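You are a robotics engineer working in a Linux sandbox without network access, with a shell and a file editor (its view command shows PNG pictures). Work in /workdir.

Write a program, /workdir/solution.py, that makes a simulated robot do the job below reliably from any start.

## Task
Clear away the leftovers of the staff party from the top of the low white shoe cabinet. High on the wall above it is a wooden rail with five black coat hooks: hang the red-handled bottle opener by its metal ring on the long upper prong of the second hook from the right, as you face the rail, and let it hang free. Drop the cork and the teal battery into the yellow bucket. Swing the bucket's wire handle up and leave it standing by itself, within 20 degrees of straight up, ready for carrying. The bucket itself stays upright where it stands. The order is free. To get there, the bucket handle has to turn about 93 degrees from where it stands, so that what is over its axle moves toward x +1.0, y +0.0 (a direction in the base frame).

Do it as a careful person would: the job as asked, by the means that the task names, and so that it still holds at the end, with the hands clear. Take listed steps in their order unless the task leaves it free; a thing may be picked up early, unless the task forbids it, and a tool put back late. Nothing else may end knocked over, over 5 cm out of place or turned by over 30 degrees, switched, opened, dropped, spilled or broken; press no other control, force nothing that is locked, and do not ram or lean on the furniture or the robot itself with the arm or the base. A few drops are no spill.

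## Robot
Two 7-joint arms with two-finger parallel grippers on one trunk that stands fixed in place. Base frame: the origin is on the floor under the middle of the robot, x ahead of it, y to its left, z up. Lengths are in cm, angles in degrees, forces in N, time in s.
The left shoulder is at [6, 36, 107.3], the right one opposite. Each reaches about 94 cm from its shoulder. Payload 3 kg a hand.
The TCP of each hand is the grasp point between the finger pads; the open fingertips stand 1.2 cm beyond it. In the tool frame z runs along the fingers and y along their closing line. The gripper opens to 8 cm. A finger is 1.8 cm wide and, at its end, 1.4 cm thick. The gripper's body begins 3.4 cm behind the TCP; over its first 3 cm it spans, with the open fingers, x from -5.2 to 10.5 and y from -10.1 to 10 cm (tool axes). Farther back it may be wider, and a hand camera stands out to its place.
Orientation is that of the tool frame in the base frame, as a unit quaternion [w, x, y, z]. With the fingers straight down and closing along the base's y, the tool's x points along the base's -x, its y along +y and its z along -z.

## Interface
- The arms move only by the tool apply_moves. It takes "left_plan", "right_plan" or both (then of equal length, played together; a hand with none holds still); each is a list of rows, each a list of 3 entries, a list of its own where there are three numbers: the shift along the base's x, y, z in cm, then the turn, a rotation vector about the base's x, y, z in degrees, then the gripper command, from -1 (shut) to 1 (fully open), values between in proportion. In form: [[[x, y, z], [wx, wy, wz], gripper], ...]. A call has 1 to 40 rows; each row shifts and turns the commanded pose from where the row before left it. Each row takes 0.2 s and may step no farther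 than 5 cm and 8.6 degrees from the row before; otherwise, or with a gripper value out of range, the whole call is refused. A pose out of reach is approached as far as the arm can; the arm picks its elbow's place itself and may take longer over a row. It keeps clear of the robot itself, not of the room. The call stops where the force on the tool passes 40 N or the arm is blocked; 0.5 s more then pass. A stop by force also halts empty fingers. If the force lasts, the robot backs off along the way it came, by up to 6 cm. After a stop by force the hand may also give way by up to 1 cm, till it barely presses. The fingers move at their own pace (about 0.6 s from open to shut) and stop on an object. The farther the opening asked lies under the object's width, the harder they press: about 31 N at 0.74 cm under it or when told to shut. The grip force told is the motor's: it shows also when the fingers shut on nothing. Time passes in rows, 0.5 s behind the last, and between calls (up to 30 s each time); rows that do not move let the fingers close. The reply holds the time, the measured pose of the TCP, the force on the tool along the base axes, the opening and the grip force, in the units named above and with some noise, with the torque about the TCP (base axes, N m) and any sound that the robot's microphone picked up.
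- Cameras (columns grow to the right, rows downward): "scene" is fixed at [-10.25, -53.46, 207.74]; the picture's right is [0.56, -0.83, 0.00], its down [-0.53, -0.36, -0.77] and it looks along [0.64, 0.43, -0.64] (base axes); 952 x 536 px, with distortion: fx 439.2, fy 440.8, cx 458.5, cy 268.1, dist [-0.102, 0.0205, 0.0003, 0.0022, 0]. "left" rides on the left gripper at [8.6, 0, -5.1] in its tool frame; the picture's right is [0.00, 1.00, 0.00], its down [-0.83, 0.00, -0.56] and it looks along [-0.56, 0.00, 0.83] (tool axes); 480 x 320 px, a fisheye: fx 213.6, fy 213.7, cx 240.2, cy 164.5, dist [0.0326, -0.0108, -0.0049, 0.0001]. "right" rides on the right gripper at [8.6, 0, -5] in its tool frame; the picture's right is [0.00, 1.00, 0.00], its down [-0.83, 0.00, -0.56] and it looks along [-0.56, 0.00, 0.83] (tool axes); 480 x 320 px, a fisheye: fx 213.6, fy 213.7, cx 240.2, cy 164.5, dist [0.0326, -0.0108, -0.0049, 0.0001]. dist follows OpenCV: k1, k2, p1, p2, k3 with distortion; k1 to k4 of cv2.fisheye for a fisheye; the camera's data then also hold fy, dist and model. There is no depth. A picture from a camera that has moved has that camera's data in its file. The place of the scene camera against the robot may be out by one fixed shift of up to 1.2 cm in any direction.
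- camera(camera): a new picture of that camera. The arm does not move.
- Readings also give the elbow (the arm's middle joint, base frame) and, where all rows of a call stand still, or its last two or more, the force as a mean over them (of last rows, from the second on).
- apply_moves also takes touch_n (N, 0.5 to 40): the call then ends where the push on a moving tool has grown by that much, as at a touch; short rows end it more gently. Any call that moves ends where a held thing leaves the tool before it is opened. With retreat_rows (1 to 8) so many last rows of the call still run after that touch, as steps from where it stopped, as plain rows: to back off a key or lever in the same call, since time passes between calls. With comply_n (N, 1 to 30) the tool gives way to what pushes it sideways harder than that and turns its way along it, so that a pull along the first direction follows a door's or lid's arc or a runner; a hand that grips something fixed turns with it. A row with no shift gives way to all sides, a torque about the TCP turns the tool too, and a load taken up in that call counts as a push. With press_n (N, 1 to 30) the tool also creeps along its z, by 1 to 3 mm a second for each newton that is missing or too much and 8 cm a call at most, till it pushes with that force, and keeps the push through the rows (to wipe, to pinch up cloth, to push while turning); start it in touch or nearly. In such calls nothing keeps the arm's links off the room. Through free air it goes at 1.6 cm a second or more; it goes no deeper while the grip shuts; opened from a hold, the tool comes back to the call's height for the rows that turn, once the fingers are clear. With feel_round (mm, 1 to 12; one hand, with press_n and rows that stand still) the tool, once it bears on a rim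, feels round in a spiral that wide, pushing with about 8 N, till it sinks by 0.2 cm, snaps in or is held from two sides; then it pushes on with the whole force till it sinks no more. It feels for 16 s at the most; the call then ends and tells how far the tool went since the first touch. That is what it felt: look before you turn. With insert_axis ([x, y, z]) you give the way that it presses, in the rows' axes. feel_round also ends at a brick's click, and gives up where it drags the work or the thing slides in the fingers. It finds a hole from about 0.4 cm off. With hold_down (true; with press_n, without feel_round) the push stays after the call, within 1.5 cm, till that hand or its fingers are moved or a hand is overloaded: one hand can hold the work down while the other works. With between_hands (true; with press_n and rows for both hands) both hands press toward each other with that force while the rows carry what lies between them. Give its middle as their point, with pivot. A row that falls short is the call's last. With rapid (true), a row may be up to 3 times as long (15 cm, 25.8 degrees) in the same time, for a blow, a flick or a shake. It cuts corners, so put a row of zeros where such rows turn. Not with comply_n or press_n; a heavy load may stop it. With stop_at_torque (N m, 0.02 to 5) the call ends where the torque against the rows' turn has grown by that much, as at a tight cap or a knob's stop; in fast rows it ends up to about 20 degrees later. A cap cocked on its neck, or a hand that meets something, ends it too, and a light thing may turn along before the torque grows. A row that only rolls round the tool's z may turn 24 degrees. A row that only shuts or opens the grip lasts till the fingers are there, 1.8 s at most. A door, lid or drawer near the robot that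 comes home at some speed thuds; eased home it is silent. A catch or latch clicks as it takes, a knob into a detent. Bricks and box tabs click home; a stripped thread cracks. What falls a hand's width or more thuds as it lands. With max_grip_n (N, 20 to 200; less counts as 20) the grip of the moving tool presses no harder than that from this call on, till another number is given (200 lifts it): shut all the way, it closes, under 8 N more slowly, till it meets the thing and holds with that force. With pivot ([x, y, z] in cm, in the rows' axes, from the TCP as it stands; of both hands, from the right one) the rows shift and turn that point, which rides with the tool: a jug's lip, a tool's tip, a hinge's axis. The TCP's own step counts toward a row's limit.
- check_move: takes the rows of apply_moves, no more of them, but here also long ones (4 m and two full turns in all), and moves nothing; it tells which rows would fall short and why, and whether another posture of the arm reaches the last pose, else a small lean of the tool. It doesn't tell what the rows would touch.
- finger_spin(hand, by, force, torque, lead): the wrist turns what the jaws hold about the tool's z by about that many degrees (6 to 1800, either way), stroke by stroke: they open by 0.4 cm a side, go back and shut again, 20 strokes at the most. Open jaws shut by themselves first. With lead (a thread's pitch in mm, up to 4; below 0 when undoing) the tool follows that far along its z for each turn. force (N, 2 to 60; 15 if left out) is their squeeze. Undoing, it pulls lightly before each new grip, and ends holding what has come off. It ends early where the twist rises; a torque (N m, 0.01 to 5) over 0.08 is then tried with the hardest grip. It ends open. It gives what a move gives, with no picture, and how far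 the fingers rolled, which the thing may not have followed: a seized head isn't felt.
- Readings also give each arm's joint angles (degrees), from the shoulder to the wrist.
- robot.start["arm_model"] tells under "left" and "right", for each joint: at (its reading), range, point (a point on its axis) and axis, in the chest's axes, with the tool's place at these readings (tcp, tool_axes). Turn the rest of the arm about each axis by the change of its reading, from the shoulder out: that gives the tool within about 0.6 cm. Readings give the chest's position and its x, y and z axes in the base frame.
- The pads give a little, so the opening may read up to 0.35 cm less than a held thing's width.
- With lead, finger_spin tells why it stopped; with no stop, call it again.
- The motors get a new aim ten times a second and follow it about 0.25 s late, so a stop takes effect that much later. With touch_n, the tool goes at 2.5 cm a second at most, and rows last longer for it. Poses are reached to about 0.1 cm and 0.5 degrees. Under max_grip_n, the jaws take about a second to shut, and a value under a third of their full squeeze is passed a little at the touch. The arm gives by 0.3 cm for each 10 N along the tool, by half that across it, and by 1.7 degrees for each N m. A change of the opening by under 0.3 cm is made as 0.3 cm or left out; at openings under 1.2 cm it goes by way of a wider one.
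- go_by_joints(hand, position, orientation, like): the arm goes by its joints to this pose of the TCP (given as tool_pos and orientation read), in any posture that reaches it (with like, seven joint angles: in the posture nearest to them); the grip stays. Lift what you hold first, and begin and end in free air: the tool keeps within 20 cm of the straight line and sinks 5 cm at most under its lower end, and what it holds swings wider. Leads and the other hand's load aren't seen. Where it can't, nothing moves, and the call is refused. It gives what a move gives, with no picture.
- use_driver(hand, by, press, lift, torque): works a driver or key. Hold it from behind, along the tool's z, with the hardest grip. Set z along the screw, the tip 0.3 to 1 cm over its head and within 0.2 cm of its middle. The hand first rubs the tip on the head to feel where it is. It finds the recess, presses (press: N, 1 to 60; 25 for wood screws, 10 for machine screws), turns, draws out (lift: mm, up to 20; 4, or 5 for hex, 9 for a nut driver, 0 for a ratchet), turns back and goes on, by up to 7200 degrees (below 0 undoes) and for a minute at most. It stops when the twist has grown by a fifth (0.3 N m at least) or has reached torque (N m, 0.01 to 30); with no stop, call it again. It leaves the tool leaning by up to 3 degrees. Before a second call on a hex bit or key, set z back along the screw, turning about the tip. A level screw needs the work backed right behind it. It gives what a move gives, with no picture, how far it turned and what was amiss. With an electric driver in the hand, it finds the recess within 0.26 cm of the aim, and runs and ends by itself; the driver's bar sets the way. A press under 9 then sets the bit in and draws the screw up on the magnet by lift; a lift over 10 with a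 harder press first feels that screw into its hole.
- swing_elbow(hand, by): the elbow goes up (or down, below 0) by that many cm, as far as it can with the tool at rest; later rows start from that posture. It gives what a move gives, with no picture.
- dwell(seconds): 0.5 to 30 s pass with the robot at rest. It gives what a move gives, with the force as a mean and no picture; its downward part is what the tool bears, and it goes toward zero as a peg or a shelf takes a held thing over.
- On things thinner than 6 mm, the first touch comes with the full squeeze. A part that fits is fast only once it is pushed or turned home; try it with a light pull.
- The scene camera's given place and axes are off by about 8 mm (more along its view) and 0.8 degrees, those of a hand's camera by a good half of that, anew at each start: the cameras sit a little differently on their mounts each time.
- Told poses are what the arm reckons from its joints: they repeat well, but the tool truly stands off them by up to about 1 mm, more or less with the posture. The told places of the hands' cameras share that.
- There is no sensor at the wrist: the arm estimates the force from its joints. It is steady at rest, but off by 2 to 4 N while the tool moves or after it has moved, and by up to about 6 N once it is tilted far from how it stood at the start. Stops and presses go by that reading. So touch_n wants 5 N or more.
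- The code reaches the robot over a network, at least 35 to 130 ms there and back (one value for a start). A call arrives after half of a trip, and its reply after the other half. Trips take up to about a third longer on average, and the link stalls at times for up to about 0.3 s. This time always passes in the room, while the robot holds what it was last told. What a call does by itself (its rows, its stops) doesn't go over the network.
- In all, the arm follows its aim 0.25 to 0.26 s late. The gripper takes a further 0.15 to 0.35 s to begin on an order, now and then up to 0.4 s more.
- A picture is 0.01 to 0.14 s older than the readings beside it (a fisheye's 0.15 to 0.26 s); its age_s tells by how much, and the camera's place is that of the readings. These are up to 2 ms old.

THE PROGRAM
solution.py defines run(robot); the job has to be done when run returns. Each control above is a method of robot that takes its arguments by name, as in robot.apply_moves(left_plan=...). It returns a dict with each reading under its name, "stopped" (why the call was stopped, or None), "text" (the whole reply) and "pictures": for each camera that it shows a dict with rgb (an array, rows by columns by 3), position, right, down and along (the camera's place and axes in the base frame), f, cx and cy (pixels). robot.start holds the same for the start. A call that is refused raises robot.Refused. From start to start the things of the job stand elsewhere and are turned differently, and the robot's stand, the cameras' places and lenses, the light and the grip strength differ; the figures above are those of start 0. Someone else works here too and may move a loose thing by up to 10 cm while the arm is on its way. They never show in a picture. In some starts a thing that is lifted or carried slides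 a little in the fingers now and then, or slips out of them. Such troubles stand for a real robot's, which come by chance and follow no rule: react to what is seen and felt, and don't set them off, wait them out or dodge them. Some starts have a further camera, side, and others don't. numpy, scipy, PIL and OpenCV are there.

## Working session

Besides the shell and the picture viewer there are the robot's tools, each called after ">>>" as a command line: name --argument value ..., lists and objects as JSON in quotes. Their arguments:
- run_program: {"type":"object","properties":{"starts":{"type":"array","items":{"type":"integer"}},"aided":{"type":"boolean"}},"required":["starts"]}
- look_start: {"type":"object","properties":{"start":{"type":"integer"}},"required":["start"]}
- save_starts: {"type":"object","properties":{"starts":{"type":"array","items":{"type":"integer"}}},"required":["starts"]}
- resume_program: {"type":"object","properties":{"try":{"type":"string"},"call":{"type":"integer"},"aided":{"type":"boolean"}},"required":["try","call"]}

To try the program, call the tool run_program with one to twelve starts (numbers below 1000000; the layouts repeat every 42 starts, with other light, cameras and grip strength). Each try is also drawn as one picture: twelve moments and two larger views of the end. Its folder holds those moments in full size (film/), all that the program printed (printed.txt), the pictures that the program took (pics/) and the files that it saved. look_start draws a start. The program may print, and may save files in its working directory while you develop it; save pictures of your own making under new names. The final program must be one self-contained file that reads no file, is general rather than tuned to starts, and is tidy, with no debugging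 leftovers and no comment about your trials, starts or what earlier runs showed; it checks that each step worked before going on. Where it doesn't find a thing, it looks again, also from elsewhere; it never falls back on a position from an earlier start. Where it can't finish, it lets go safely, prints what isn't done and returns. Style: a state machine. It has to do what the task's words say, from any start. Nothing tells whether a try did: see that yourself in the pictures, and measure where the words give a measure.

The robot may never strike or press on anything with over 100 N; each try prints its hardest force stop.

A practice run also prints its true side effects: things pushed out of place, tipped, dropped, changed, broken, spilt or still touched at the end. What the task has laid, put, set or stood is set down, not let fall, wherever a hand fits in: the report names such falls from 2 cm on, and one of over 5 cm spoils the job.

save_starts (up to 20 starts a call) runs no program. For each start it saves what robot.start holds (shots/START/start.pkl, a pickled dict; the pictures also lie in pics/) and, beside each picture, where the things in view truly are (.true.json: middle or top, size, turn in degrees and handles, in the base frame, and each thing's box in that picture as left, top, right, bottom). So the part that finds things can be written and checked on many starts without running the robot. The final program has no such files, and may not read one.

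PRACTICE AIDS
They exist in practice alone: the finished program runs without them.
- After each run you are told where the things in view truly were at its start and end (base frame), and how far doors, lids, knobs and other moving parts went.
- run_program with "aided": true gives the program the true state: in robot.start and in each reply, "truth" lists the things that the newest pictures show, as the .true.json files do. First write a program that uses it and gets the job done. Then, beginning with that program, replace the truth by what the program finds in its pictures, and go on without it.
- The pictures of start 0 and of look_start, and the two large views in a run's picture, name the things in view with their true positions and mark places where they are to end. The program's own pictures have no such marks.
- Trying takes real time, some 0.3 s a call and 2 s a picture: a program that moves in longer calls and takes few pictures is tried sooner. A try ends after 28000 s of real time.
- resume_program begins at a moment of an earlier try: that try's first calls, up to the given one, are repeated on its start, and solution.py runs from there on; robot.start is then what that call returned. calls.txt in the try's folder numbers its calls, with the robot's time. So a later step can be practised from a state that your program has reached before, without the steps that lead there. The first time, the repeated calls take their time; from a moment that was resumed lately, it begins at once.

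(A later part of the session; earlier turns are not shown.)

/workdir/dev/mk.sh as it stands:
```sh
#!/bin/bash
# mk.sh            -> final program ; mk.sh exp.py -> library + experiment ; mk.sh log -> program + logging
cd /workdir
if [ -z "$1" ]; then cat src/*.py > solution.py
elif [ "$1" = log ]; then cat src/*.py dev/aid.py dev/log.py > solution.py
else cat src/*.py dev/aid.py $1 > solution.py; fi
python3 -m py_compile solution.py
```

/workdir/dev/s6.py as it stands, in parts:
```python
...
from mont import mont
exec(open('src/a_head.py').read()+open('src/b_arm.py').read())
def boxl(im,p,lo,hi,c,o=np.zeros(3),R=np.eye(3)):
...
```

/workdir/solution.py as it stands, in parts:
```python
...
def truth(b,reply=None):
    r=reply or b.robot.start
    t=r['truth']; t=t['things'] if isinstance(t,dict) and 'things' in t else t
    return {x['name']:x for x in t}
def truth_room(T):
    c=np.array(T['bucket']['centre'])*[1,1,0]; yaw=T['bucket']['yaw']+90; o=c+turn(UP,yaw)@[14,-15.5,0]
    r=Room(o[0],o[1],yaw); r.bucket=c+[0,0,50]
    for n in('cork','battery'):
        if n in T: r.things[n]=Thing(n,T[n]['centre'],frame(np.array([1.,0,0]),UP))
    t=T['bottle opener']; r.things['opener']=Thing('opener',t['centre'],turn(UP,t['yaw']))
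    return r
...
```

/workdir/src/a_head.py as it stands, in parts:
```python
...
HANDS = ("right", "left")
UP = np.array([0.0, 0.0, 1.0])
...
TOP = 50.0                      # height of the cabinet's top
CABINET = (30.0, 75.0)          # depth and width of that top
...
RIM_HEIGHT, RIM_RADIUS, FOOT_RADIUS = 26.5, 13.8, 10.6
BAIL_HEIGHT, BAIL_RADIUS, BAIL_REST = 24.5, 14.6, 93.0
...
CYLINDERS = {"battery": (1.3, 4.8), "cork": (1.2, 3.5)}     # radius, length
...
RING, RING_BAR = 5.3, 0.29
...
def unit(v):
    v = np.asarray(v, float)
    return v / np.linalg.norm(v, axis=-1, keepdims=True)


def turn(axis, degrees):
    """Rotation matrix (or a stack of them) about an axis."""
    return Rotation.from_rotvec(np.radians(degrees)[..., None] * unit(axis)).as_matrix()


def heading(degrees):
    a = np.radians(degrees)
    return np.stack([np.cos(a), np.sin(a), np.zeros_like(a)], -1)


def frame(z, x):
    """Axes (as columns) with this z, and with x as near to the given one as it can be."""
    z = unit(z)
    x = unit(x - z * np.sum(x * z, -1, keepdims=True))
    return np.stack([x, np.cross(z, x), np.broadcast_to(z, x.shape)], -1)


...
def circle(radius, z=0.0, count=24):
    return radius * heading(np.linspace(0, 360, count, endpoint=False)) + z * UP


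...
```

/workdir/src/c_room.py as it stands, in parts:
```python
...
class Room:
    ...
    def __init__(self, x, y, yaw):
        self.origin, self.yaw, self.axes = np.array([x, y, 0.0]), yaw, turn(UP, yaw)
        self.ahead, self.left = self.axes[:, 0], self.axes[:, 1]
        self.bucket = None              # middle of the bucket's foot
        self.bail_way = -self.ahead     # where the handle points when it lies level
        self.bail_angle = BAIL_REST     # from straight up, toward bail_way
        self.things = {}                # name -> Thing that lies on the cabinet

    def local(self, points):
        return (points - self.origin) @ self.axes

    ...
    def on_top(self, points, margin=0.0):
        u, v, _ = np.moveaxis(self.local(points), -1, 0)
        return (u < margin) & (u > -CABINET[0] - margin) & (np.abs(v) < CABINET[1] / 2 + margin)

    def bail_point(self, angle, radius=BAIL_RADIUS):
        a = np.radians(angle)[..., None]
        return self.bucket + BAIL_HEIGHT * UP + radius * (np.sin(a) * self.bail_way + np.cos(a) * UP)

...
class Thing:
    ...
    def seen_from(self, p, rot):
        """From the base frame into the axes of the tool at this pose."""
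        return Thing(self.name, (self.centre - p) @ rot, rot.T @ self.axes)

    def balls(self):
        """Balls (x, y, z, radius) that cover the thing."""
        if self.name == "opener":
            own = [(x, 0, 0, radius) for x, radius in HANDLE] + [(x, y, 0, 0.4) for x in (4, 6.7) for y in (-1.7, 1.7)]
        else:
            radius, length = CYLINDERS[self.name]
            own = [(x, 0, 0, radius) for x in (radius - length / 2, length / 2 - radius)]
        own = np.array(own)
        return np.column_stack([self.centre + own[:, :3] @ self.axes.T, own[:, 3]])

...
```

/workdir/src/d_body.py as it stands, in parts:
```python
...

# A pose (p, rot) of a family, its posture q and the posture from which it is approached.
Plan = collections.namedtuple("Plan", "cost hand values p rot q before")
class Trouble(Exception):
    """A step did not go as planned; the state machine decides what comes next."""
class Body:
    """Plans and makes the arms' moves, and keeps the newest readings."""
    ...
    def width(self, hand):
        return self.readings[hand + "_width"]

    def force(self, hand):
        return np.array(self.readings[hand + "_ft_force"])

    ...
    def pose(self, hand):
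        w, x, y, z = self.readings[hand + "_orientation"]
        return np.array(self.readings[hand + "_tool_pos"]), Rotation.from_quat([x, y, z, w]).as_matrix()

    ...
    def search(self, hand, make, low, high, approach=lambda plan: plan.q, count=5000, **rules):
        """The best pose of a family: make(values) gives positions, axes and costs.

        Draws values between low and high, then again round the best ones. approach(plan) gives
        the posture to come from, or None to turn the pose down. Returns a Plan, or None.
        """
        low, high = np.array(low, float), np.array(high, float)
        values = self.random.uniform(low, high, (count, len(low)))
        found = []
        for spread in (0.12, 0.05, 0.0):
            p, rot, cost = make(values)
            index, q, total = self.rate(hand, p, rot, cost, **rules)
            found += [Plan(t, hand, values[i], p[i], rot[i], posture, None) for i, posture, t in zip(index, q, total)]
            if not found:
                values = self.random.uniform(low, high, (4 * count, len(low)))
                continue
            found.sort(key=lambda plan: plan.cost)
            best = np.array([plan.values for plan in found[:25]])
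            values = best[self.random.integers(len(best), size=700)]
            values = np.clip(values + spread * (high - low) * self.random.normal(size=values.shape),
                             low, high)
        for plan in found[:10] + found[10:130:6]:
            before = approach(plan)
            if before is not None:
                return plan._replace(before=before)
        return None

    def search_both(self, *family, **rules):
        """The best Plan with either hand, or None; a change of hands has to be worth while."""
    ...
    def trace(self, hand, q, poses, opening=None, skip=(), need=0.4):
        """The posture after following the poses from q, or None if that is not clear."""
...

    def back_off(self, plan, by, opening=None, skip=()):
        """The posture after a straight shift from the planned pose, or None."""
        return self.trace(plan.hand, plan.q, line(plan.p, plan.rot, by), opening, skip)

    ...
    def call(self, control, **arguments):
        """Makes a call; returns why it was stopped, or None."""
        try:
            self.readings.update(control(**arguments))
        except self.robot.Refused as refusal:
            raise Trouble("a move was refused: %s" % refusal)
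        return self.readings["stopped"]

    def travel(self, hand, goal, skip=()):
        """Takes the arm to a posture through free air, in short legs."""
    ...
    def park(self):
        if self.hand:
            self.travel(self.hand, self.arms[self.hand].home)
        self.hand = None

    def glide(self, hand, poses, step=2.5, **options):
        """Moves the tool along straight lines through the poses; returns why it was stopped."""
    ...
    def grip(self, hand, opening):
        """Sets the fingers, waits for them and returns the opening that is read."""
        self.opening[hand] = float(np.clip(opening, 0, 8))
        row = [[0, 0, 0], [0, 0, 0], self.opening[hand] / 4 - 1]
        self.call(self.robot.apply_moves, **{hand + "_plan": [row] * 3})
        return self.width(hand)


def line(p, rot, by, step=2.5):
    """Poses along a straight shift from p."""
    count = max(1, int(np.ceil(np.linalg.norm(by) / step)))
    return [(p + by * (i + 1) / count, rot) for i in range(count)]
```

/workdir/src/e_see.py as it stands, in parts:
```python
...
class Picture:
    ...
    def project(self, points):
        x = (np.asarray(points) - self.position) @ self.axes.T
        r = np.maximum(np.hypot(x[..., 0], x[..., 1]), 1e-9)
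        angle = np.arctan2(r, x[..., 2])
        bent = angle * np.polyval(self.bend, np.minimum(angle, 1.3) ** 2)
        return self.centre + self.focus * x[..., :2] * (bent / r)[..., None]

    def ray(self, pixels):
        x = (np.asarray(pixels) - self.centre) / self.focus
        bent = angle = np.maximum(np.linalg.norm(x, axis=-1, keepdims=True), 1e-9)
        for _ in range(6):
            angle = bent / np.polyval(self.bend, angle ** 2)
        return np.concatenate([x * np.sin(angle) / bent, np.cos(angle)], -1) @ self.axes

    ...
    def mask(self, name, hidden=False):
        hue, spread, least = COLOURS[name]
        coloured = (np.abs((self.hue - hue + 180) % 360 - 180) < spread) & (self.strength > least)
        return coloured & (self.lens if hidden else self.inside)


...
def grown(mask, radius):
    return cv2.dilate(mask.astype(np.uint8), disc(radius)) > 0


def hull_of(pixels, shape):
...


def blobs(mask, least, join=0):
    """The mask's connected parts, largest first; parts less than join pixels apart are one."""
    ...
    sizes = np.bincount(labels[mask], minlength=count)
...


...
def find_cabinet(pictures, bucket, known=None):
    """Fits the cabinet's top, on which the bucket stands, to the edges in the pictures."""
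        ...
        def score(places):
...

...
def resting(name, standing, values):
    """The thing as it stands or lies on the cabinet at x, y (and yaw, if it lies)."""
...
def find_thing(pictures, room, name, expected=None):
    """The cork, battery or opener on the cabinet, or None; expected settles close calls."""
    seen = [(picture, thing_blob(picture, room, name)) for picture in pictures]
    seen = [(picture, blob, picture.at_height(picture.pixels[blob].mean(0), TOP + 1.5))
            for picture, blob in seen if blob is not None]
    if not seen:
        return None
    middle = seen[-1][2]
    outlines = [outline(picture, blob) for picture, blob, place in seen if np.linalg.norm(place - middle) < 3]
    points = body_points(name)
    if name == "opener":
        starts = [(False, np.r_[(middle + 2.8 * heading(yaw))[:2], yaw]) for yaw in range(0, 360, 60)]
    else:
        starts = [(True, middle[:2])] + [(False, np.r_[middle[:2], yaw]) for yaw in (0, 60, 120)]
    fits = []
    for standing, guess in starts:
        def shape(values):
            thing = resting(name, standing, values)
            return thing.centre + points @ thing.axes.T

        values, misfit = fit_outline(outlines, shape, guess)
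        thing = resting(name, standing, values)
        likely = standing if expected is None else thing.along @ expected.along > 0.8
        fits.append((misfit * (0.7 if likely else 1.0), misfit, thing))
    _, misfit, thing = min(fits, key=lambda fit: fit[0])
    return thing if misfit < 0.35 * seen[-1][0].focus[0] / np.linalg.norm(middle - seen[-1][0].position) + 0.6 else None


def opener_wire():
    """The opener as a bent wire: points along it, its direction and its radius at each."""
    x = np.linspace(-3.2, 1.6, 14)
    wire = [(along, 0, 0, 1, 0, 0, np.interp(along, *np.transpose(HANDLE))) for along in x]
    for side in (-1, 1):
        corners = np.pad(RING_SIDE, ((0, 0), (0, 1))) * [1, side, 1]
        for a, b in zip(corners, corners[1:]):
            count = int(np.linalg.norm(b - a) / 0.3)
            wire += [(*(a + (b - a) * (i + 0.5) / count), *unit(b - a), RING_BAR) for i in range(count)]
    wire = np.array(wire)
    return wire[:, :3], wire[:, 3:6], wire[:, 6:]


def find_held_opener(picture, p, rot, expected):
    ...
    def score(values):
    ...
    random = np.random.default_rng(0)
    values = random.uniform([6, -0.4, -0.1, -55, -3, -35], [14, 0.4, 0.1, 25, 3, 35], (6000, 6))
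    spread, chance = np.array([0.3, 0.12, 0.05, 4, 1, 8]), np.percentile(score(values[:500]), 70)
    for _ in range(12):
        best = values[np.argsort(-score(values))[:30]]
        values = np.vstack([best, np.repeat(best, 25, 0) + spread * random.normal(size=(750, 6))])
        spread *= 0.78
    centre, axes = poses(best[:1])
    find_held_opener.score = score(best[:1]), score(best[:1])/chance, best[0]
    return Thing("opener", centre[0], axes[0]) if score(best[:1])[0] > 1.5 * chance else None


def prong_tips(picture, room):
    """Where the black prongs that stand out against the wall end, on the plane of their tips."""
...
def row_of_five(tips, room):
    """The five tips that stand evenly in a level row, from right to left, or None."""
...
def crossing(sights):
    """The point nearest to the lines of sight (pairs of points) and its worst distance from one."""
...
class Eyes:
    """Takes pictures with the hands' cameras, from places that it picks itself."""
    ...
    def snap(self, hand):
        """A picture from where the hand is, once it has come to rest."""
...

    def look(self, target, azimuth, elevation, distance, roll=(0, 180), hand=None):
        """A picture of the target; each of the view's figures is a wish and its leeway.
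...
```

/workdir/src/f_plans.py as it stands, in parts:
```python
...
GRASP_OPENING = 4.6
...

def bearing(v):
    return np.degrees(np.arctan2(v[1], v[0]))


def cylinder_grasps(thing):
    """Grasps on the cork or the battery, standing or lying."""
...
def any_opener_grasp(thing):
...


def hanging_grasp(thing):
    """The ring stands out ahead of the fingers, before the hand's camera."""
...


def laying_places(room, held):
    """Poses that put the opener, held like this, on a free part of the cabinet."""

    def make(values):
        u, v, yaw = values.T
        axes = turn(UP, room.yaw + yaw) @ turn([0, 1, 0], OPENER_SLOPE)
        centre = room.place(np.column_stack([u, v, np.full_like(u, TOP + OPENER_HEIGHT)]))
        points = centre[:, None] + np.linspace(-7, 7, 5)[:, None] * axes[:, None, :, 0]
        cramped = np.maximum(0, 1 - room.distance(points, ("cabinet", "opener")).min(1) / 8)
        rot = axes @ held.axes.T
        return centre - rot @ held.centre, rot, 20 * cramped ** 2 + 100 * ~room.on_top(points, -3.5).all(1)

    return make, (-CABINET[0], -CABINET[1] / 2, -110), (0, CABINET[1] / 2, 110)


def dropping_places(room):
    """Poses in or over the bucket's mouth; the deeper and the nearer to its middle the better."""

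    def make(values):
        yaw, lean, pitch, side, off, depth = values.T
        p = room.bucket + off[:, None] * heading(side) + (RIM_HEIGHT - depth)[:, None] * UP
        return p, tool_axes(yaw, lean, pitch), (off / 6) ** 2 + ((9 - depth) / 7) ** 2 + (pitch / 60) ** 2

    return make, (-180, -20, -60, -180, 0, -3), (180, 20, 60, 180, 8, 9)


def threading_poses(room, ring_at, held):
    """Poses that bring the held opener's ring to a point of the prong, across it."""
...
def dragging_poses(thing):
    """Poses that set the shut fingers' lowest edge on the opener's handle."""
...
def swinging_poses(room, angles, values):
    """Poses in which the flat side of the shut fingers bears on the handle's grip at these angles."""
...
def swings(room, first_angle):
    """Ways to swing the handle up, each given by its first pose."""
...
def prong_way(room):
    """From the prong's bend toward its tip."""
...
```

```bash
cd /workdir; export OMP_NUM_THREADS=1 OPENBLAS_NUM_THREADS=1
python3 - <<'E'
def sub(f,old,new):
    s=open(f).read(); assert old in s,(f,old); open(f,'w').write(s.replace(old,new,1))
f='src/e_see.py'
sub(f,"    find_held_opener.score = score(best[:1]), score(best[:1])/chance, best[0]\n","")
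sub(f,'''        likely = standing if expected is None else thing.along @ expected.along > 0.8
''','''        if expected and name != "opener" and thing.along @ expected.along < 0:
            thing = resting(name, standing, np.r_[values[:2], bearing(-thing.along)])
        likely = expected is not None and thing.along @ expected.along > 0.8
''')
sub(f,"(0.7 if likely else 1.0)","(0.8 if likely else 1.0)")
sub(f,'''def opener_wire''','''def shows_in_bucket(picture, room, name):
    """Whether the cork or the battery lies on the bucket's bottom."""
    radius, length = CYLINDERS[name]
    bottom = hull_of(picture.project(room.bucket + np.vstack([circle(FOOT_RADIUS, z) for z in (0, 3)])), picture.grey.shape)
    area = 2 * radius * length * (picture.focus[0] / np.linalg.norm(room.bucket - picture.position)) ** 2
    return bool(blobs(picture.mask(name) & bottom & grown(picture.mask("bucket"), 15), 0.25 * area, 1))


def shows_on_hook(picture, room, tip):
    """Whether the red handle hangs down from where the bend of this prong would hold it."""
    for blob in blobs(picture.mask("opener"), 250, 2):
        rays = picture.ray(picture.pixels[blob])
        depth = (tip + room.ahead - picture.position) @ room.ahead / np.maximum(rays @ room.ahead, 0.05)
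        points = picture.position + depth[:, None] * rays - tip
        top = points[points[:, 2] > points[:, 2].max() - 0.7].mean(0)
        if abs(top @ room.left) < 2.5 and -9.2 < top[2] < -4 and np.ptp(points[:, 2]) > 6:
            return True
    return False


def opener_wire''')
f='src/f_plans.py'
sub(f,'''def bearing(v):
    return np.degrees(np.arctan2(v[1], v[0]))


''','')
sub('src/a_head.py','def frame(','''def bearing(v):
    return np.degrees(np.arctan2(v[1], v[0]))


def frame(''')
s=open(f).read(); a=s.index('def laying_places'); b=s.index('def dropping_places')
s=s[:a]+'''def laying_places(room, rest, held, shoulder):
    """Poses that put a thing, held like this, on a free part of the cabinet as it rested before."""

    def make(values):
        u, v, spin = values.T
        axes = turn(UP, spin) @ rest.axes
        centre = room.place(np.column_stack([u, v, np.full_like(u, rest.centre[2])]))
        points = centre[:, None] + np.linspace(-7, 7, 5)[:, None] * axes[:, None, :, 0]
        cramped = np.maximum(0, 1 - room.distance(points, ("cabinet",)).min(1) / 8)
        far = np.linalg.norm((centre - shoulder)[:, :2], axis=1) / 62
        rot = axes @ held.axes.T
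        return centre - rot @ held.centre, rot, 20 * cramped ** 2 + far ** 4 + 100 * ~room.on_top(points, -3).all(1)

    return make, (-CABINET[0], -CABINET[1] / 2, -180), (0, CABINET[1] / 2, 180)


'''+s[b:]
open(f,'w').write(s)
E
cat > src/g_job.py <<'E'
# ---------------------------------------------------------------- the job

class Job:
    """The state machine: each state is a method that returns the next one."""

    GOALS = {"battery": "the battery is not in the bucket", "cork": "the cork is not in the bucket",
             "opener": "the opener does not hang on its hook", "handle": "the bucket's handle does not stand up"}

    def __init__(self, robot):
        self.body = Body(robot)
        self.eyes = Eyes(self.body)
        self.room = None
        self.open = list(self.GOALS)    # what is still to do, in the order in which it is tried
        self.tries = {"battery": 9, "cork": 9, "opener": 16, "handle": 4}
        self.goal = None
        self.plan = None                # the grasp that is being made
        self.rest = None                # the held thing as it rested on the cabinet
        self.ready = False              # whether the opener is grasped for hanging
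        self.setbacks = 0               # troubles since the thing in the hand was picked up
        self.tip = self.hanger = None   # the prong's tip and the hand that goes there

    def run(self):
        state = self.orient
        while state:
            try:
                state = state()
            except Trouble as trouble:
                print("%s: %s" % (state.__name__, trouble))
                state = {self.orient: self.finish, self.recover: self.let_go, self.let_go: self.finish,
                         self.finish: None}.get(state, self.recover)
        for goal in self.open:
            print("Not done: %s." % self.GOALS[goal])

    # -- helpers

    def go(self, plan, opening):
        """Takes an empty hand to where a plan's approach begins."""
        if self.body.hand != plan.hand:
            self.body.park()
        if abs(self.body.opening[plan.hand] - opening) > 0.1:
            self.body.grip(plan.hand, opening)
        self.body.travel(plan.hand, plan.before)

    def move(self, poses, step=2.5, **options):
        stopped = self.body.glide(self.body.hand, poses, step, **options)
        if stopped:
            raise Trouble(stopped)

    def entry(self, plan):
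        """The shift from a planned pose back to where its approach begins."""
        arm = self.body.arms[plan.hand]
        return arm.pose(plan.before)[0][0] - arm.pose(plan.q)[0][0]

    def way_in(self, plan):
        """The posture from which the open fingers slide onto a grasp, or None."""
        _, closing, fingers = plan.rot.T
        up = unit(UP - closing[2] * closing)
        for way in (-fingers, unit(up - fingers), up):
            before = self.body.back_off(plan, 7 * way, GRASP_OPENING, (self.goal, "load"))
            if before is not None:
                return before
        return None

    def notice(self, pictures):
        """Updates the places of the things on the cabinet that show in the pictures."""
        for name in self.open:
            if name != "handle" and not (self.body.held and name == self.goal):
                thing = find_thing(pictures, self.room, name, self.room.things.get(name))
                if thing:
                    self.room.things[name] = thing

    def view_bucket(self):
        """Looks into the bucket from above and updates its place."""
        picture = self.eyes.look(self.room.bucket + 8 * UP, (0, 180), (-82, 8), (42, 6))
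        bucket = find_bucket([picture])
        if bucket is not None:
            self.room.bucket = bucket
        return picture

    def achieved(self):
        self.open.remove(self.goal)
        return self.choose

    # -- states: finding

    def orient(self):
        """Finds the bucket and the cabinet, turning the hands' cameras about if need be."""
        body, pictures = self.body, self.eyes.first
        homes = {hand: body.pose(hand) for hand in HANDS}
        for yaw in (25, -25, 50, -50, None):
            bucket = find_bucket(pictures)
            self.room = None if bucket is None else find_cabinet(pictures, bucket)
            if self.room or yaw is None:
                break
            pictures = []
            for hand, (p, rot) in homes.items():
                body.glide(hand, [(p + [-8, 0, -8], turn(UP, yaw) @ rot)])
                pictures.append(self.eyes.snap(hand))
                body.glide(hand, [(p, rot)])
        if self.room is None:
            raise Trouble("the cabinet with the bucket is not to be seen")
        body.room, self.room.bucket = self.room, bucket
        self.notice(pictures)
        return self.survey

    def survey(self):
        """Measures bucket and cabinet from nearer by."""
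        room = self.room
        middle = room.place([-CABINET[0] / 2, 0, TOP + 5])
        side = np.sign(room.local(room.bucket)[1])
        pictures = [self.eyes.look(middle, (side * azimuth, 25), (-55, 12), (50, 6), (0, 180))
                    for azimuth in (10, 60)]
        bucket = find_bucket(pictures)
        if bucket is not None:
            room.bucket = bucket
        measured = find_cabinet(pictures, room.bucket, room)
        if measured:
            room.settle(*measured.origin[:2], measured.yaw)
        self.notice(pictures)
        return self.choose

    def choose(self):
        """Takes up the first open goal that has tries left."""
        self.goal = next((goal for goal in self.open if self.tries[goal] > 0), None)
        if self.goal is None:
            return self.finish
        self.tries[self.goal] -= 1
        if self.goal == "handle":
            return self.swing
        return self.find_hook if self.goal == "opener" and self.tip is None else self.locate

    def locate(self):
        """Looks for the thing where it was last, then all over the cabinet, then where it belongs."""
        room, name = self.room, self.goal
        known = room.things.get(name)
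        side = np.sign(room.local(room.bucket)[1])
        places = [room.place([-CABINET[0] / 2, side * v, TOP]) for v in (-24, -6, 33)]
        for place, distance in [(known.centre, 26)] * bool(known) + [(place, 40) for place in places]:
            towards = 0 if distance == 26 else 50 * np.sign((room.bucket - place) @ room.left)
            first = self.eyes.look(place, (towards, 45), (-58, 14), (distance, 5))
            thing = find_thing([first], room, name, known)
            if thing:
                azimuth = (bearing(thing.centre - first.position) - room.yaw + 180) % 360 - 180
                second = self.eyes.look(thing.centre, (azimuth + side * 65, 40), (-58, 14), (24, 5))
                thing = find_thing([first, second], room, name)
            if thing:
                self.notice([first, second])
                room.things[name] = thing
                return self.reach
        room.things.pop(name, None)
        self.tries[name] -= 2
        return self.check_hook if name == "opener" else self.check_bucket

    def find_hook(self):
        """Counts the hooks from below, then takes the bearings of the second prong from the right."""
        room, eyes = self.room, self.eyes
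        shift = self.body.random.uniform(-6, 6, 2) * (self.tries["opener"] < 15)
        picture = eyes.look(room.place([-8, shift[0], 168 + shift[1]]), (0, 15), (30, 8), (38, 6), (180, 15))
        row = row_of_five(prong_tips(picture, room), room)
        if row is None:
            raise Trouble("the five hooks are not to be seen")
        tip, sights = row[1], []
        hand = min(HANDS, key=lambda hand: np.linalg.norm(self.body.arms[hand].shoulder - tip))
        for azimuth in (0, -35, 35):
            picture = eyes.look(tip, (azimuth + shift[0], 18), (35, 10), (19, 5), (180, 25), hand)
            tips = prong_tips(picture, room)
            sights += [(picture.position, seen) for seen in tips if np.linalg.norm(seen - tip) < 2.5][:1]
        if len(sights) < 3 or crossing(sights)[1] > 0.2:
            raise Trouble("the bearings of the prong do not agree")
        self.tip, self.hanger = crossing(sights)[0], hand
        return self.locate

    # -- states: picking up

    def best_grasp(self, thing):
        """A family of grasps on the thing and the best plan in it (None if there is none)."""
        rules = {"approach": self.way_in, "opening": GRASP_OPENING, "skip": (thing.name,)}
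        if thing.name != "opener":
            return cylinder_grasps, self.body.search_both(*cylinder_grasps(thing), **rules)
        plan = self.body.search(self.hanger, *hanging_grasp(thing), **rules)
        if plan:
            return hanging_grasp, plan
        return any_opener_grasp, self.body.search_both(*any_opener_grasp(thing), **rules)

    def reach(self):
        """Goes before the thing and looks at it once more, until it lies where it was expected."""
        body, room, name = self.body, self.room, self.goal
        for _ in range(4):
            thing = room.things[name]
            family, plan = self.best_grasp(thing)
            if plan is None:
                return self.drag if name == "opener" else self.put_off
            self.go(plan, GRASP_OPENING)
            seen = find_thing([self.eyes.snap(plan.hand)], room, name, thing)
            if seen is None:
                raise Trouble("the %s is no longer where it was" % name)
            room.things[name], self.ready = seen, family is hanging_grasp
            moved = np.linalg.norm(seen.centre - thing.centre) + 5 * np.linalg.norm(seen.along - thing.along)
            p, rot, _ = family(seen)[0](plan.values[None])
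            path = line(p[0] + self.entry(plan), rot[0], -self.entry(plan))
            if moved < 1.5 and body.trace(plan.hand, plan.before, path, GRASP_OPENING, (name,), 0.3) is not None:
                self.plan = plan._replace(p=p[0], rot=rot[0])
                return self.grasp
            if moved < 0.35:
                self.plan = plan
                return self.grasp
        raise Trouble("the %s does not keep its place" % name)

    def grasp(self):
        """Shuts the fingers on the thing and lifts it."""
        body, plan, name = self.body, self.plan, self.goal
        outside = (plan.p + self.entry(plan), plan.rot)
        self.move([outside])
        touched = body.glide(plan.hand, [(plan.p, plan.rot)], 1.0, touch_n=8)
        if touched or not 1.4 < body.grip(plan.hand, 0) < 3.0:
            body.grip(plan.hand, GRASP_OPENING)
            self.move([outside])
            raise Trouble("the fingers missed the %s" % name)
        self.rest, self.setbacks = self.room.things.pop(name), 0
        body.held = self.rest.seen_from(*body.pose(plan.hand))
        body.held.centre[1] *= name == "opener"
        self.move([(plan.p + 0.7 * UP, plan.rot), outside], 1.5)
        return self.carry_on()

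    def carry_on(self):
        if self.goal != "opener":
            return self.drop
        return self.hang if self.ready else self.lay_down

    def put_off(self):
        """Leaves a thing that cannot be grasped now until the others are out of its way."""
        self.open.remove(self.goal)
        self.open.insert(len(self.open) - ("handle" in self.open), self.goal)
        self.tries[self.goal] -= 1
        return self.choose

    def drag(self):
        """Presses the shut fingers on an opener that lies too far off and draws it nearer."""
        body, thing = self.body, self.room.things["opener"]

        def pull(plan):
            return 6 * unit((body.arms[plan.hand].shoulder - plan.p) * [1, 1, 0])

        def approach(plan):
            if self.room.on_top(thing.centre + pull(plan), -6) and body.back_off(plan, pull(plan), 0, ("opener",)) is not None:
                return body.back_off(plan, 4 * UP, 0, ("opener",))
            return None

        plan = body.search_both(*dragging_poses(thing), approach, opening=0, skip=("opener",))
        if plan is None:
            return self.put_off
        self.go(plan, 0)
        if body.glide(plan.hand, [(plan.p - 0.8 * UP, plan.rot)], 0.4, touch_n=7):
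            p, rot = body.pose(plan.hand)
            self.move([(p - 0.15 * UP, rot), (p - 0.15 * UP + pull(plan), rot)], 0.5)
            thing.centre = thing.centre + pull(plan)
        body.shift(plan.hand, 5 * UP)
        body.grip(plan.hand, GRASP_OPENING)
        return self.choose

    def lay_down(self):
        """Puts the thing back on the cabinet; the opener so that it can be grasped for hanging."""
        body, room, hand = self.body, self.room, self.body.hand
        rules, plan = {"skip": ("load",), "need": 0.4, "want": 1.2}, None

        def approach(plan):
            return body.back_off(plan, 5 * UP, skip=("load",))

        if self.goal == "opener":
            p, rot, _ = hanging_grasp(self.rest)[0](np.array([[-1, 0, 34, -4.4, 0.65]]))
            wanted = self.rest.seen_from(p[0], rot[0])
            shoulder = body.arms[self.hanger].shoulder

            def can_lay(next_grasp):
                nonlocal plan
                make = laying_places(room, self.rest, body.held, shoulder)[0]
                if self.way_in(next_grasp) is not None:
                    plan = body.search(hand, make, next_grasp.values, next_grasp.values, approach, count=1, **rules)
                return plan and plan.before

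            body.search(self.hanger, *laying_places(room, self.rest, wanted, shoulder), can_lay,
                        opening=GRASP_OPENING, skip=("load",))
        plan = plan or body.search(hand, *laying_places(room, self.rest, body.held, body.arms[hand].shoulder),
                                   approach, **rules)
        if plan is None:
            raise Trouble("no place to lay the %s down" % self.goal)
        body.travel(hand, plan.before)
        self.move([(plan.p + 1.5 * UP, plan.rot)], 1.0, touch_n=7)
        body.glide(hand, [(plan.p - 0.6 * UP, plan.rot)], 0.25, touch_n=6)
        room.things[self.goal] = body.held.moved(*body.pose(hand))
        body.held = None
        body.grip(hand, GRASP_OPENING)
        body.shift(hand, 6 * UP)
        return self.choose

    # -- states: the bucket

    def drop(self):
        """Lowers the thing into the bucket and lets it go there."""
        body, room, hand = self.body, self.room, self.body.hand

        def approach(plan):
            return body.back_off(plan, (plan.values[-1] + 8) * UP, skip=("hollow",), need=1.0)

        for _ in range(3):
            plan = body.search(hand, *dropping_places(room), approach, skip=("hollow",), need=1.4, want=3.0)
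            if plan is None:
                raise Trouble("the bucket is out of reach")
            body.travel(hand, plan.before)
            bucket = find_bucket([self.eyes.snap(hand)])
            if bucket is not None and np.linalg.norm(bucket - room.bucket) < 1.3:
                break
            self.view_bucket()
        if body.width(hand) < 1.0:
            raise Trouble("the %s has slipped out" % self.goal)
        self.move([(plan.p, plan.rot)], 1.0, touch_n=8)
        body.held = None
        body.grip(hand, 6)
        self.move([(plan.p + self.entry(plan), plan.rot)])
        return self.check_bucket

    def check_bucket(self):
        """Looks whether the thing lies in the bucket."""
        if shows_in_bucket(self.view_bucket(), self.room, self.goal):
            return self.achieved()
        picture = self.eyes.look(self.room.bucket, (0, 180), (-84, 6), (33, 4))
        if shows_in_bucket(picture, self.room, self.goal):
            return self.achieved()
        raise Trouble("the %s does not show in the bucket" % self.goal)

    def swing(self):
        """Pushes the handle's grip from below along its arc until it stands straight up."""
        body, room = self.body, self.room
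        room.bail_angle, angles = BAIL_REST, np.r_[100:-1:-4.0, -1.0]
        front = self.eyes.look(room.bail_point(BAIL_REST), (0, 60), (-35, 20), (32, 6))
        bucket = find_bucket([front, self.view_bucket()])
        room.bucket = room.bucket if bucket is None else bucket
        seen = find_bail(front, room, bearing(room.bail_way) + np.arange(-45, 46), [BAIL_REST])
        if seen is None:
            raise Trouble("the handle's grip does not show on the near side")
        room.bail_way = heading(seen[0])

        def arc(plan, angles):
            return list(zip(*swinging_poses(room, angles, np.tile(plan.values, (len(angles), 1)))))

        def approach(plan):
            if body.trace(plan.hand, plan.q, arc(plan, angles[1:]), 0, ("bail", "hollow"), 0.0) is None:
                return None
            return body.back_off(plan, 4 * room.bail_way, 0, ("bail",))

        plan = body.search_both(*swings(room, angles[0]), approach, opening=0, skip=("bail",), need=0.2, want=0.6)
        if plan is None:
            raise Trouble("the handle is out of reach")
        self.go(plan, 0)
        self.move(arc(plan, angles), 0.6)
        room.bail_angle = 0.0
        p, rot = arc(plan, np.array([9.0]))[0]
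        self.move([(p, rot), (p + 6 * unit(room.bail_way - rot[:, 2]), rot)], 0.8)
        return self.check_handle

    def check_handle(self):
        """Measures from above how the handle stands, once it has had time to fall."""
        room = self.room
        self.body.grip(self.body.hand, 8)
        self.body.call(self.body.robot.dwell, seconds=3)
        for azimuth in (0, 90):
            picture = self.eyes.look(room.bail_point(0), (azimuth, 180), (-84, 6), (22, 5))
            bucket = find_bucket([picture])
            room.bucket = room.bucket if bucket is None else bucket
            seen = find_bail(picture, room, [bearing(room.bail_way)], np.arange(-40, 41))
            if seen and abs(seen[1]) < 14:
                return self.achieved()
        raise Trouble("the handle has not stayed up")

    # -- states: the hook

    def hang(self):
        """Threads the ring onto the prong, and lets go once a light pull shows that it is on."""
        body, room, hand = self.body, self.room, self.body.hand
        way = prong_way(room)
        seat = self.tip - 3.3 * way
        for _ in range(4):
            expected = body.held
            plan = body.search(hand, *threading_poses(room, seat, expected),
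                               lambda plan: body.back_off(plan, 9 * way, skip=("load",)), skip=("load",))
            if plan is None:
                return self.lay_down
            body.travel(hand, plan.before)
            held = find_held_opener(self.eyes.snap(hand), *body.pose(hand), expected)
            if held is None:
                raise Trouble("the opener does not show in the fingers")
            body.held = held
            if np.linalg.norm(held.ring() - expected.ring()) < 0.8:
                break
        p = seat - plan.rot @ held.ring()
        outside = (p + 8 * way, plan.rot)
        self.move([(p + 5.5 * way, plan.rot)], 1.0)
        body.glide(hand, [(p, plan.rot)], 0.5, touch_n=7)
        reached = body.pose(hand)[0]
        if np.linalg.norm(reached - p) < 1.0:
            pull = -plan.rot @ held.along
            caught = body.shift(hand, 2.0 * pull, 0.2, touch_n=5.5)
            if caught and body.width(hand) > 1.0 and (body.pose(hand)[0] - reached) @ pull < 1.7:
                body.held = None
                body.grip(hand, 5.5)
                body.shift(hand, -8 * plan.rot[:, 2], 1.5)
                return self.check_hook
            body.glide(hand, [(reached, plan.rot)], 0.5)
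        self.move([outside], 0.5)
        raise Trouble("the ring did not go onto the prong")

    def check_hook(self):
        """Looks whether the opener hangs from the upper prong."""
        for azimuth in (0, 25):
            picture = self.eyes.look(self.tip - 8 * UP, (azimuth, 20), (0, 25), (25, 6))
            if shows_on_hook(picture, self.room, self.tip):
                return self.achieved()
        raise Trouble("the opener does not show on the hook")

    # -- states: troubles and the end

    def recover(self):
        """Goes on with a thing that is still held; else gets the hand free for a new try."""
        body, hand = self.body, self.body.hand
        body.call(body.robot.dwell, seconds=2)
        if body.held and body.width(hand) > 1.0:
            self.setbacks += 1
            if self.setbacks > 5:
                return self.let_go
            return self.carry_on() if self.setbacks <= 3 else self.lay_down
        if body.held:
            self.room.things[self.goal], body.held = self.rest, None
        if hand:
            body.grip(hand, max(body.opening[hand], GRASP_OPENING))
        return self.choose

    def let_go(self):
        """Lowers a thing that can be brought nowhere until it touches, and opens the fingers."""
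        body = self.body
        if body.held:
            p, rot = body.pose(body.hand)
            body.glide(body.hand, [(p * [1, 1, 0] + TOP * UP, rot)], 0.5, touch_n=7)
            body.held = None
            body.grip(body.hand, GRASP_OPENING)
            body.shift(body.hand, 6 * UP)
        return self.choose

    def finish(self):
        self.body.park()
        return None


def run(robot):
    Job(robot).run()
E
python3 - <<'E'
def sub(f,old,new):
    s=open(f).read(); assert old in s,(f,old); open(f,'w').write(s.replace(old,new,1))
f='/workdir/src/c_room.py'
sub(f,'''        self.origin, self.yaw, self.axes = np.array([x, y, 0.0]), yaw, turn(UP, yaw)
        self.ahead, self.left = self.axes[:, 0], self.axes[:, 1]
''','''        self.settle(x, y, yaw)
''')
sub(f,'''    def local(self''','''    def settle(self, x, y, yaw):
        self.origin, self.yaw, self.axes = np.array([x, y, 0.0]), yaw, turn(UP, yaw)
        self.ahead, self.left = self.axes[:, 0], self.axes[:, 1]

    def local(self''')
sub(f,'''    def balls(self)''','''    def ring(self):
        return self.centre + RING * self.along

    def balls(self)''')
f='/workdir/src/d_body.py'
sub(f,"def back_off(self, plan, by, opening=None, skip=()):","def back_off(self, plan, by, opening=None, skip=(), need=0.4):")
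sub(f,"line(plan.p, plan.rot, by), opening, skip)","line(plan.p, plan.rot, by), opening, skip, need)")
sub(f,'''            if not found:
                values =''','''            if count == 1:
                break
            if not found:
                values =''')
E
cat > dev/log.py <<'E'

# ---- development logging (not part of the final program)
import time as _time, functools as _ft
_T={}
def _tr(name):
    return _T.get({'opener':'bottle opener'}.get(name,name))
_call=Body.call
def _call2(self,control,**a):
    s=_call(self,control,**a); t=self.readings.get('truth')
    if t is not None and self.readings.get('pictures') and 'camera' in a:
        t=t['things'] if isinstance(t,dict) else t
        _T.update({x['name']:x for x in t})
    _n[0]+=1
    if s: print('      stop:',s[:110],self.force(self.hand or 'right'))
    return s
_n=[0]; Body.call=_call2
def _wrap(name):
    f=getattr(Job,name)
    @_ft.wraps(f)
    def g(self):
        print('[%d|%.0fs|cpu %.0f] %s %s %s'%(_n[0],self.body.readings['clock'],_time.process_time(),name,self.goal,self.body.hand),flush=True)
        r=f(self)
        if name in('orient','survey') and 'bucket' in _T:
            tr=truth_room({**truth(self.body),**_T}); print('      room err',tr.local(self.room.origin)[:2],'%.1f'%(self.room.yaw-tr.yaw),list(self.room.things))
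        if name=='find_hook': print('      tip',self.room.local(self.tip),self.tip,self.hanger)
        return r
    setattr(Job,name,g)
for _k in('orient survey locate find_hook reach grasp put_off drag lay_down drop check_bucket swing check_handle hang check_hook recover let_go finish rake').split():
    if hasattr(Job,_k): _wrap(_k)
_ft0=find_thing
def find_thing(pictures,room,name,expected=None):
    t=_ft0(pictures,room,name,expected); tr=_tr(name)
    if t is None: print('      see',name,'None (%d)'%len(pictures))
    elif tr: print('      see',name,len(pictures),'err',(t.centre-tr['centre']),'%.0f'%((bearing(t.along)-tr['yaw']+180)%360-180) if name=='opener' else 'up %.1f'%t.along[2])
    else: print('      see',name,len(pictures),t.centre,t.along)
    return t
_fb0=find_bucket
def find_bucket(pictures,*a):
    b=_fb0(pictures,*a); tr=_tr('bucket')
    print('      bucket',len(pictures),b if b is None or not tr else ('err',(b-tr['centre'])[:2])); return b
_fl0=find_bail
def find_bail(*a):
    b=_fl0(*a); print('      bail',b and np.array(b),_T.get('bucket handle',{}).get('now')); return b
_fh0=find_held_opener
def find_held_opener(pic,p,rot,ex):
    t=_fh0(pic,p,rot,ex); tr=_tr('opener')
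    print('      held',t and t.ring(),'was',ex.ring(),t and tr and (t.moved(p,rot).centre-tr['centre'])); return t
_s0=Body.search
def _s1(self,hand,make,*a,**k):
    pl=_s0(self,hand,make,*a,**k); n=make.__qualname__.split('.')[0]
    if k.get('count')!=1 and(n!='Eyes' or pl is None or pl.cost>6): print('      plan',n,hand,pl and('%.1f'%pl.cost,pl.values.round(1).tolist(),np.degrees(pl.q).round().astype(int).tolist()))
    return pl
Body.search=_s1
_run=run
def run(robot):
    t=robot.start.get('truth')
    if t: _T.update({x['name']:x for x in(t['things'] if isinstance(t,dict) else t)})
    _run(robot); print('END calls',_n[0],'cpu %.0f'%_time.process_time())
E
dev/mk.sh log; wc -l solution.py
```

```text
1686 solution.py
```

>>> run_program --starts '[0]' --aided true

```text
start 0: the program ran to its end; ended at 250 s after 146 calls; force stops 0; side effects: none; picture: runs/011_start0/film.png
truly, at the start (base frame, cm): bottle opener middle [60.4, -31.4, 51.2], turned -122.0 degrees; fourth coat hooks hook top [79.5, -24.0, 166.8], turned -90.0 degrees; battery middle [66.4, -19.7, 52.4], turned -49.0 degrees; bucket middle [70.0, 5.0, 63.2], turned -90.0 degrees; cork middle [70.2, -43.3, 51.7], turned -141.0 degrees; bucket handle middle [56.7, 5.0, 73.8], turned to 93.0 degrees (shut 93.0, open -93.0); key cabinet door middle [60.1, 59.8, 148.0], turned to 0.0 degrees (shut 0.0, open 105.0)
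truly, at the end (base frame, cm): bottle opener middle [77.1, -24.5, 161.1], turned -16.0 degrees; fourth coat hooks hook top [79.5, -24.0, 166.8], turned -90.0 degrees; battery middle [73.4, 6.2, 51.7], turned -121.0 degrees; bucket middle [70.5, 5.0, 63.2], turned -90.0 degrees; cork middle [69.6, -2.7, 51.5], turned 7.0 degrees; bucket handle middle [70.2, 5.0, 87.8], turned to 1.4 degrees (shut 93.0, open -93.0); key cabinet door middle [60.1, 59.8, 148.0], turned to 0.0 degrees (shut 0.0, open 105.0)
truly, parts that move: bucket handle turns from 93 (shut) to -93 (open) degrees: 93 at the start, 1.4 to 93 on the way, 1.4 at the end; key cabinet door turns from 0 (shut) to 105 (open) degrees: 0 at the start, 0 to 0 on the way, 0 at the end; shoe cabinet flap turns from 0 (shut) to 90 (open) degrees: -0 at the start, -0 to -0 on the way, -0 at the end
23|34s|cpu 8] grasp battery right
[27|42s|cpu 8] drop battery right
      plan dropping_places right ('0.7', [180.0, 10.0, 1.1, 55.1, 1.3, 4.1], [28, 72, 6, 57, 4, 48, 27])
      bucket 1 ('err', array([-0.01,  0.1 ]))
[37|62s|cpu 10] check_bucket battery right
      bucket 1 ('err', array([-0.09,  0.12]))
[40|66s|cpu 11] locate cork right
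      see cork 1 err [-0.02 -0.05  0.05] up 1.0
      see cork 2 err [ 0.03 -0.08  0.05] up 1.0
      see cork 2 err [ 0.03 -0.08  0.05] up 1.0
      see opener 2 err [ 0.23  0.24 -0.37] -0
[49|78s|cpu 13] reach cork right
      plan cylinder_grasps right ('0.9', [-107.8, -0.1, -2.4, 1.0, 0.2], [-12, 80, 5, 77, -6, 23, -77])
      see cork 1 err [ 0.05 -0.12  0.05] up 1.0
[53|83s|cpu 14] grasp cork right
[57|91s|cpu 14] drop cork right
      plan dropping_places right ('0.7', [-46.5, -6.9, 5.6, 19.1, 0.6, 4.4], [24, 67, 13, 69, -24, 39, -87])
      bucket 1 ('err', array([0.46, 0.02]))
[66|107s|cpu 15] check_bucket cork right
      bucket 1 ('err', array([0.26, 0.13]))
[69|110s|cpu 15] find_hook opener right
      tip [ -8.4  -14.15 170.13] [ 76.52 -24.06 170.13] right
[86|135s|cpu 20] locate opener right
      see opener 1 err [ 0.18  0.01 -0.37] 0
      see opener 2 err [ 0.22  0.12 -0.37] -0
      see opener 2 err [ 0.22  0.12 -0.37] -0
[94|148s|cpu 22] reach opener right
      plan opener_grasps right ('3.6', [-1.0, 0.0, 33.0, -4.3, 0.6], [23, 83, -11, 70, -11, 54, -31])
      see opener 1 err [ 0.1   0.06 -0.37] -0
[98|153s|cpu 23] grasp opener right
[102|161s|cpu 23] hang opener right
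      plan threading_poses right ('1.4', [-1.2, 49.7, 0.3], [59, 3, -51, 77, -30, 17, -148])
      held [ 5.36 -0.05  7.5 ] was [ 7.29 -0.01  6.35] [ 0.14  0.11 -0.23]
      plan threading_poses right ('1.0', [2.7, 49.6, -1.2], [23, 4, -17, 82, -13, -5, -160])
      held [ 5.18 -0.07  8.03] was [ 5.36 -0.05  7.5 ] [0.28 0.13 0.15]
      stop: stopped in row 4 (right hand): the force on the tool changed by as much as was asked; the commanded pose now l [ 0.8 -2.   2.2]
[119|190s|cpu 26] check_hook opener right
[123|197s|cpu 27] swing handle right
      bucket 1 ('err', array([-0.11,  0.06]))
      bucket 2 ('err', array([-0.08,  0.06]))
      bail [-179.32   93.  ] 93.0
      plan swings right ('0.9', [28.7, 70.3, -2.4, -0.3], [55, 52, -7, 107, -115, 46, -20])
[139|237s|cpu 31] check_handle handle right
      bucket 1 ('err', array([0.14, 0.39]))
      bail [-179.32    1.5 ] 1.4
[144|246s|cpu 32] finish None right
END calls 146 cpu 32
```

```bash
cd /workdir && wc -l src/*.py dev/*.py && cat dev/mk.sh && ls runs | tail -20
```

```text
    77 src/a_head.py
   135 src/b_arm.py
   103 src/c_room.py
   242 src/d_body.py
   456 src/e_see.py
   138 src/f_plans.py
   454 src/g_job.py
    23 dev/aid.py
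    46 dev/common.py
    41 dev/exp1.py
    27 dev/fake.py
    21 dev/feas.py
    26 dev/kin.py
    58 dev/log.py
    12 dev/mont.py
    24 dev/s2.py
    35 dev/s3.py
    22 dev/s4.py
    12 dev/s5.py
    22 dev/s6.py
    13 dev/s7.py
    11 dev/summ.py
    19 dev/tv.py
    17 dev/tv2.py
    13 dev/tv3.py
    35 dev/tv4.py
    17 dev/tv5.py
     7 dev/tv6.py
     9 dev/tv7.py
    13 dev/tv8.py
     7 dev/tv9.py
    42 dev/xlib.py
  2177 total
#!/bin/bash
# mk.sh            -> final program ; mk.sh exp.py -> library + experiment ; mk.sh log -> program + logging
cd /workdir
if [ -z "$1" ]; then cat src/*.py > solution.py
elif [ "$1" = log ]; then cat src/*.py dev/aid.py dev/log.py > solution.py
else cat src/*.py dev/aid.py $1 > solution.py; fi
python3 -m py_compile solution.py
004_start0
005_start38
006_start11
007_start11
008_start35
009_start38
009_start41
010_start22
010_start38
011_start0
```

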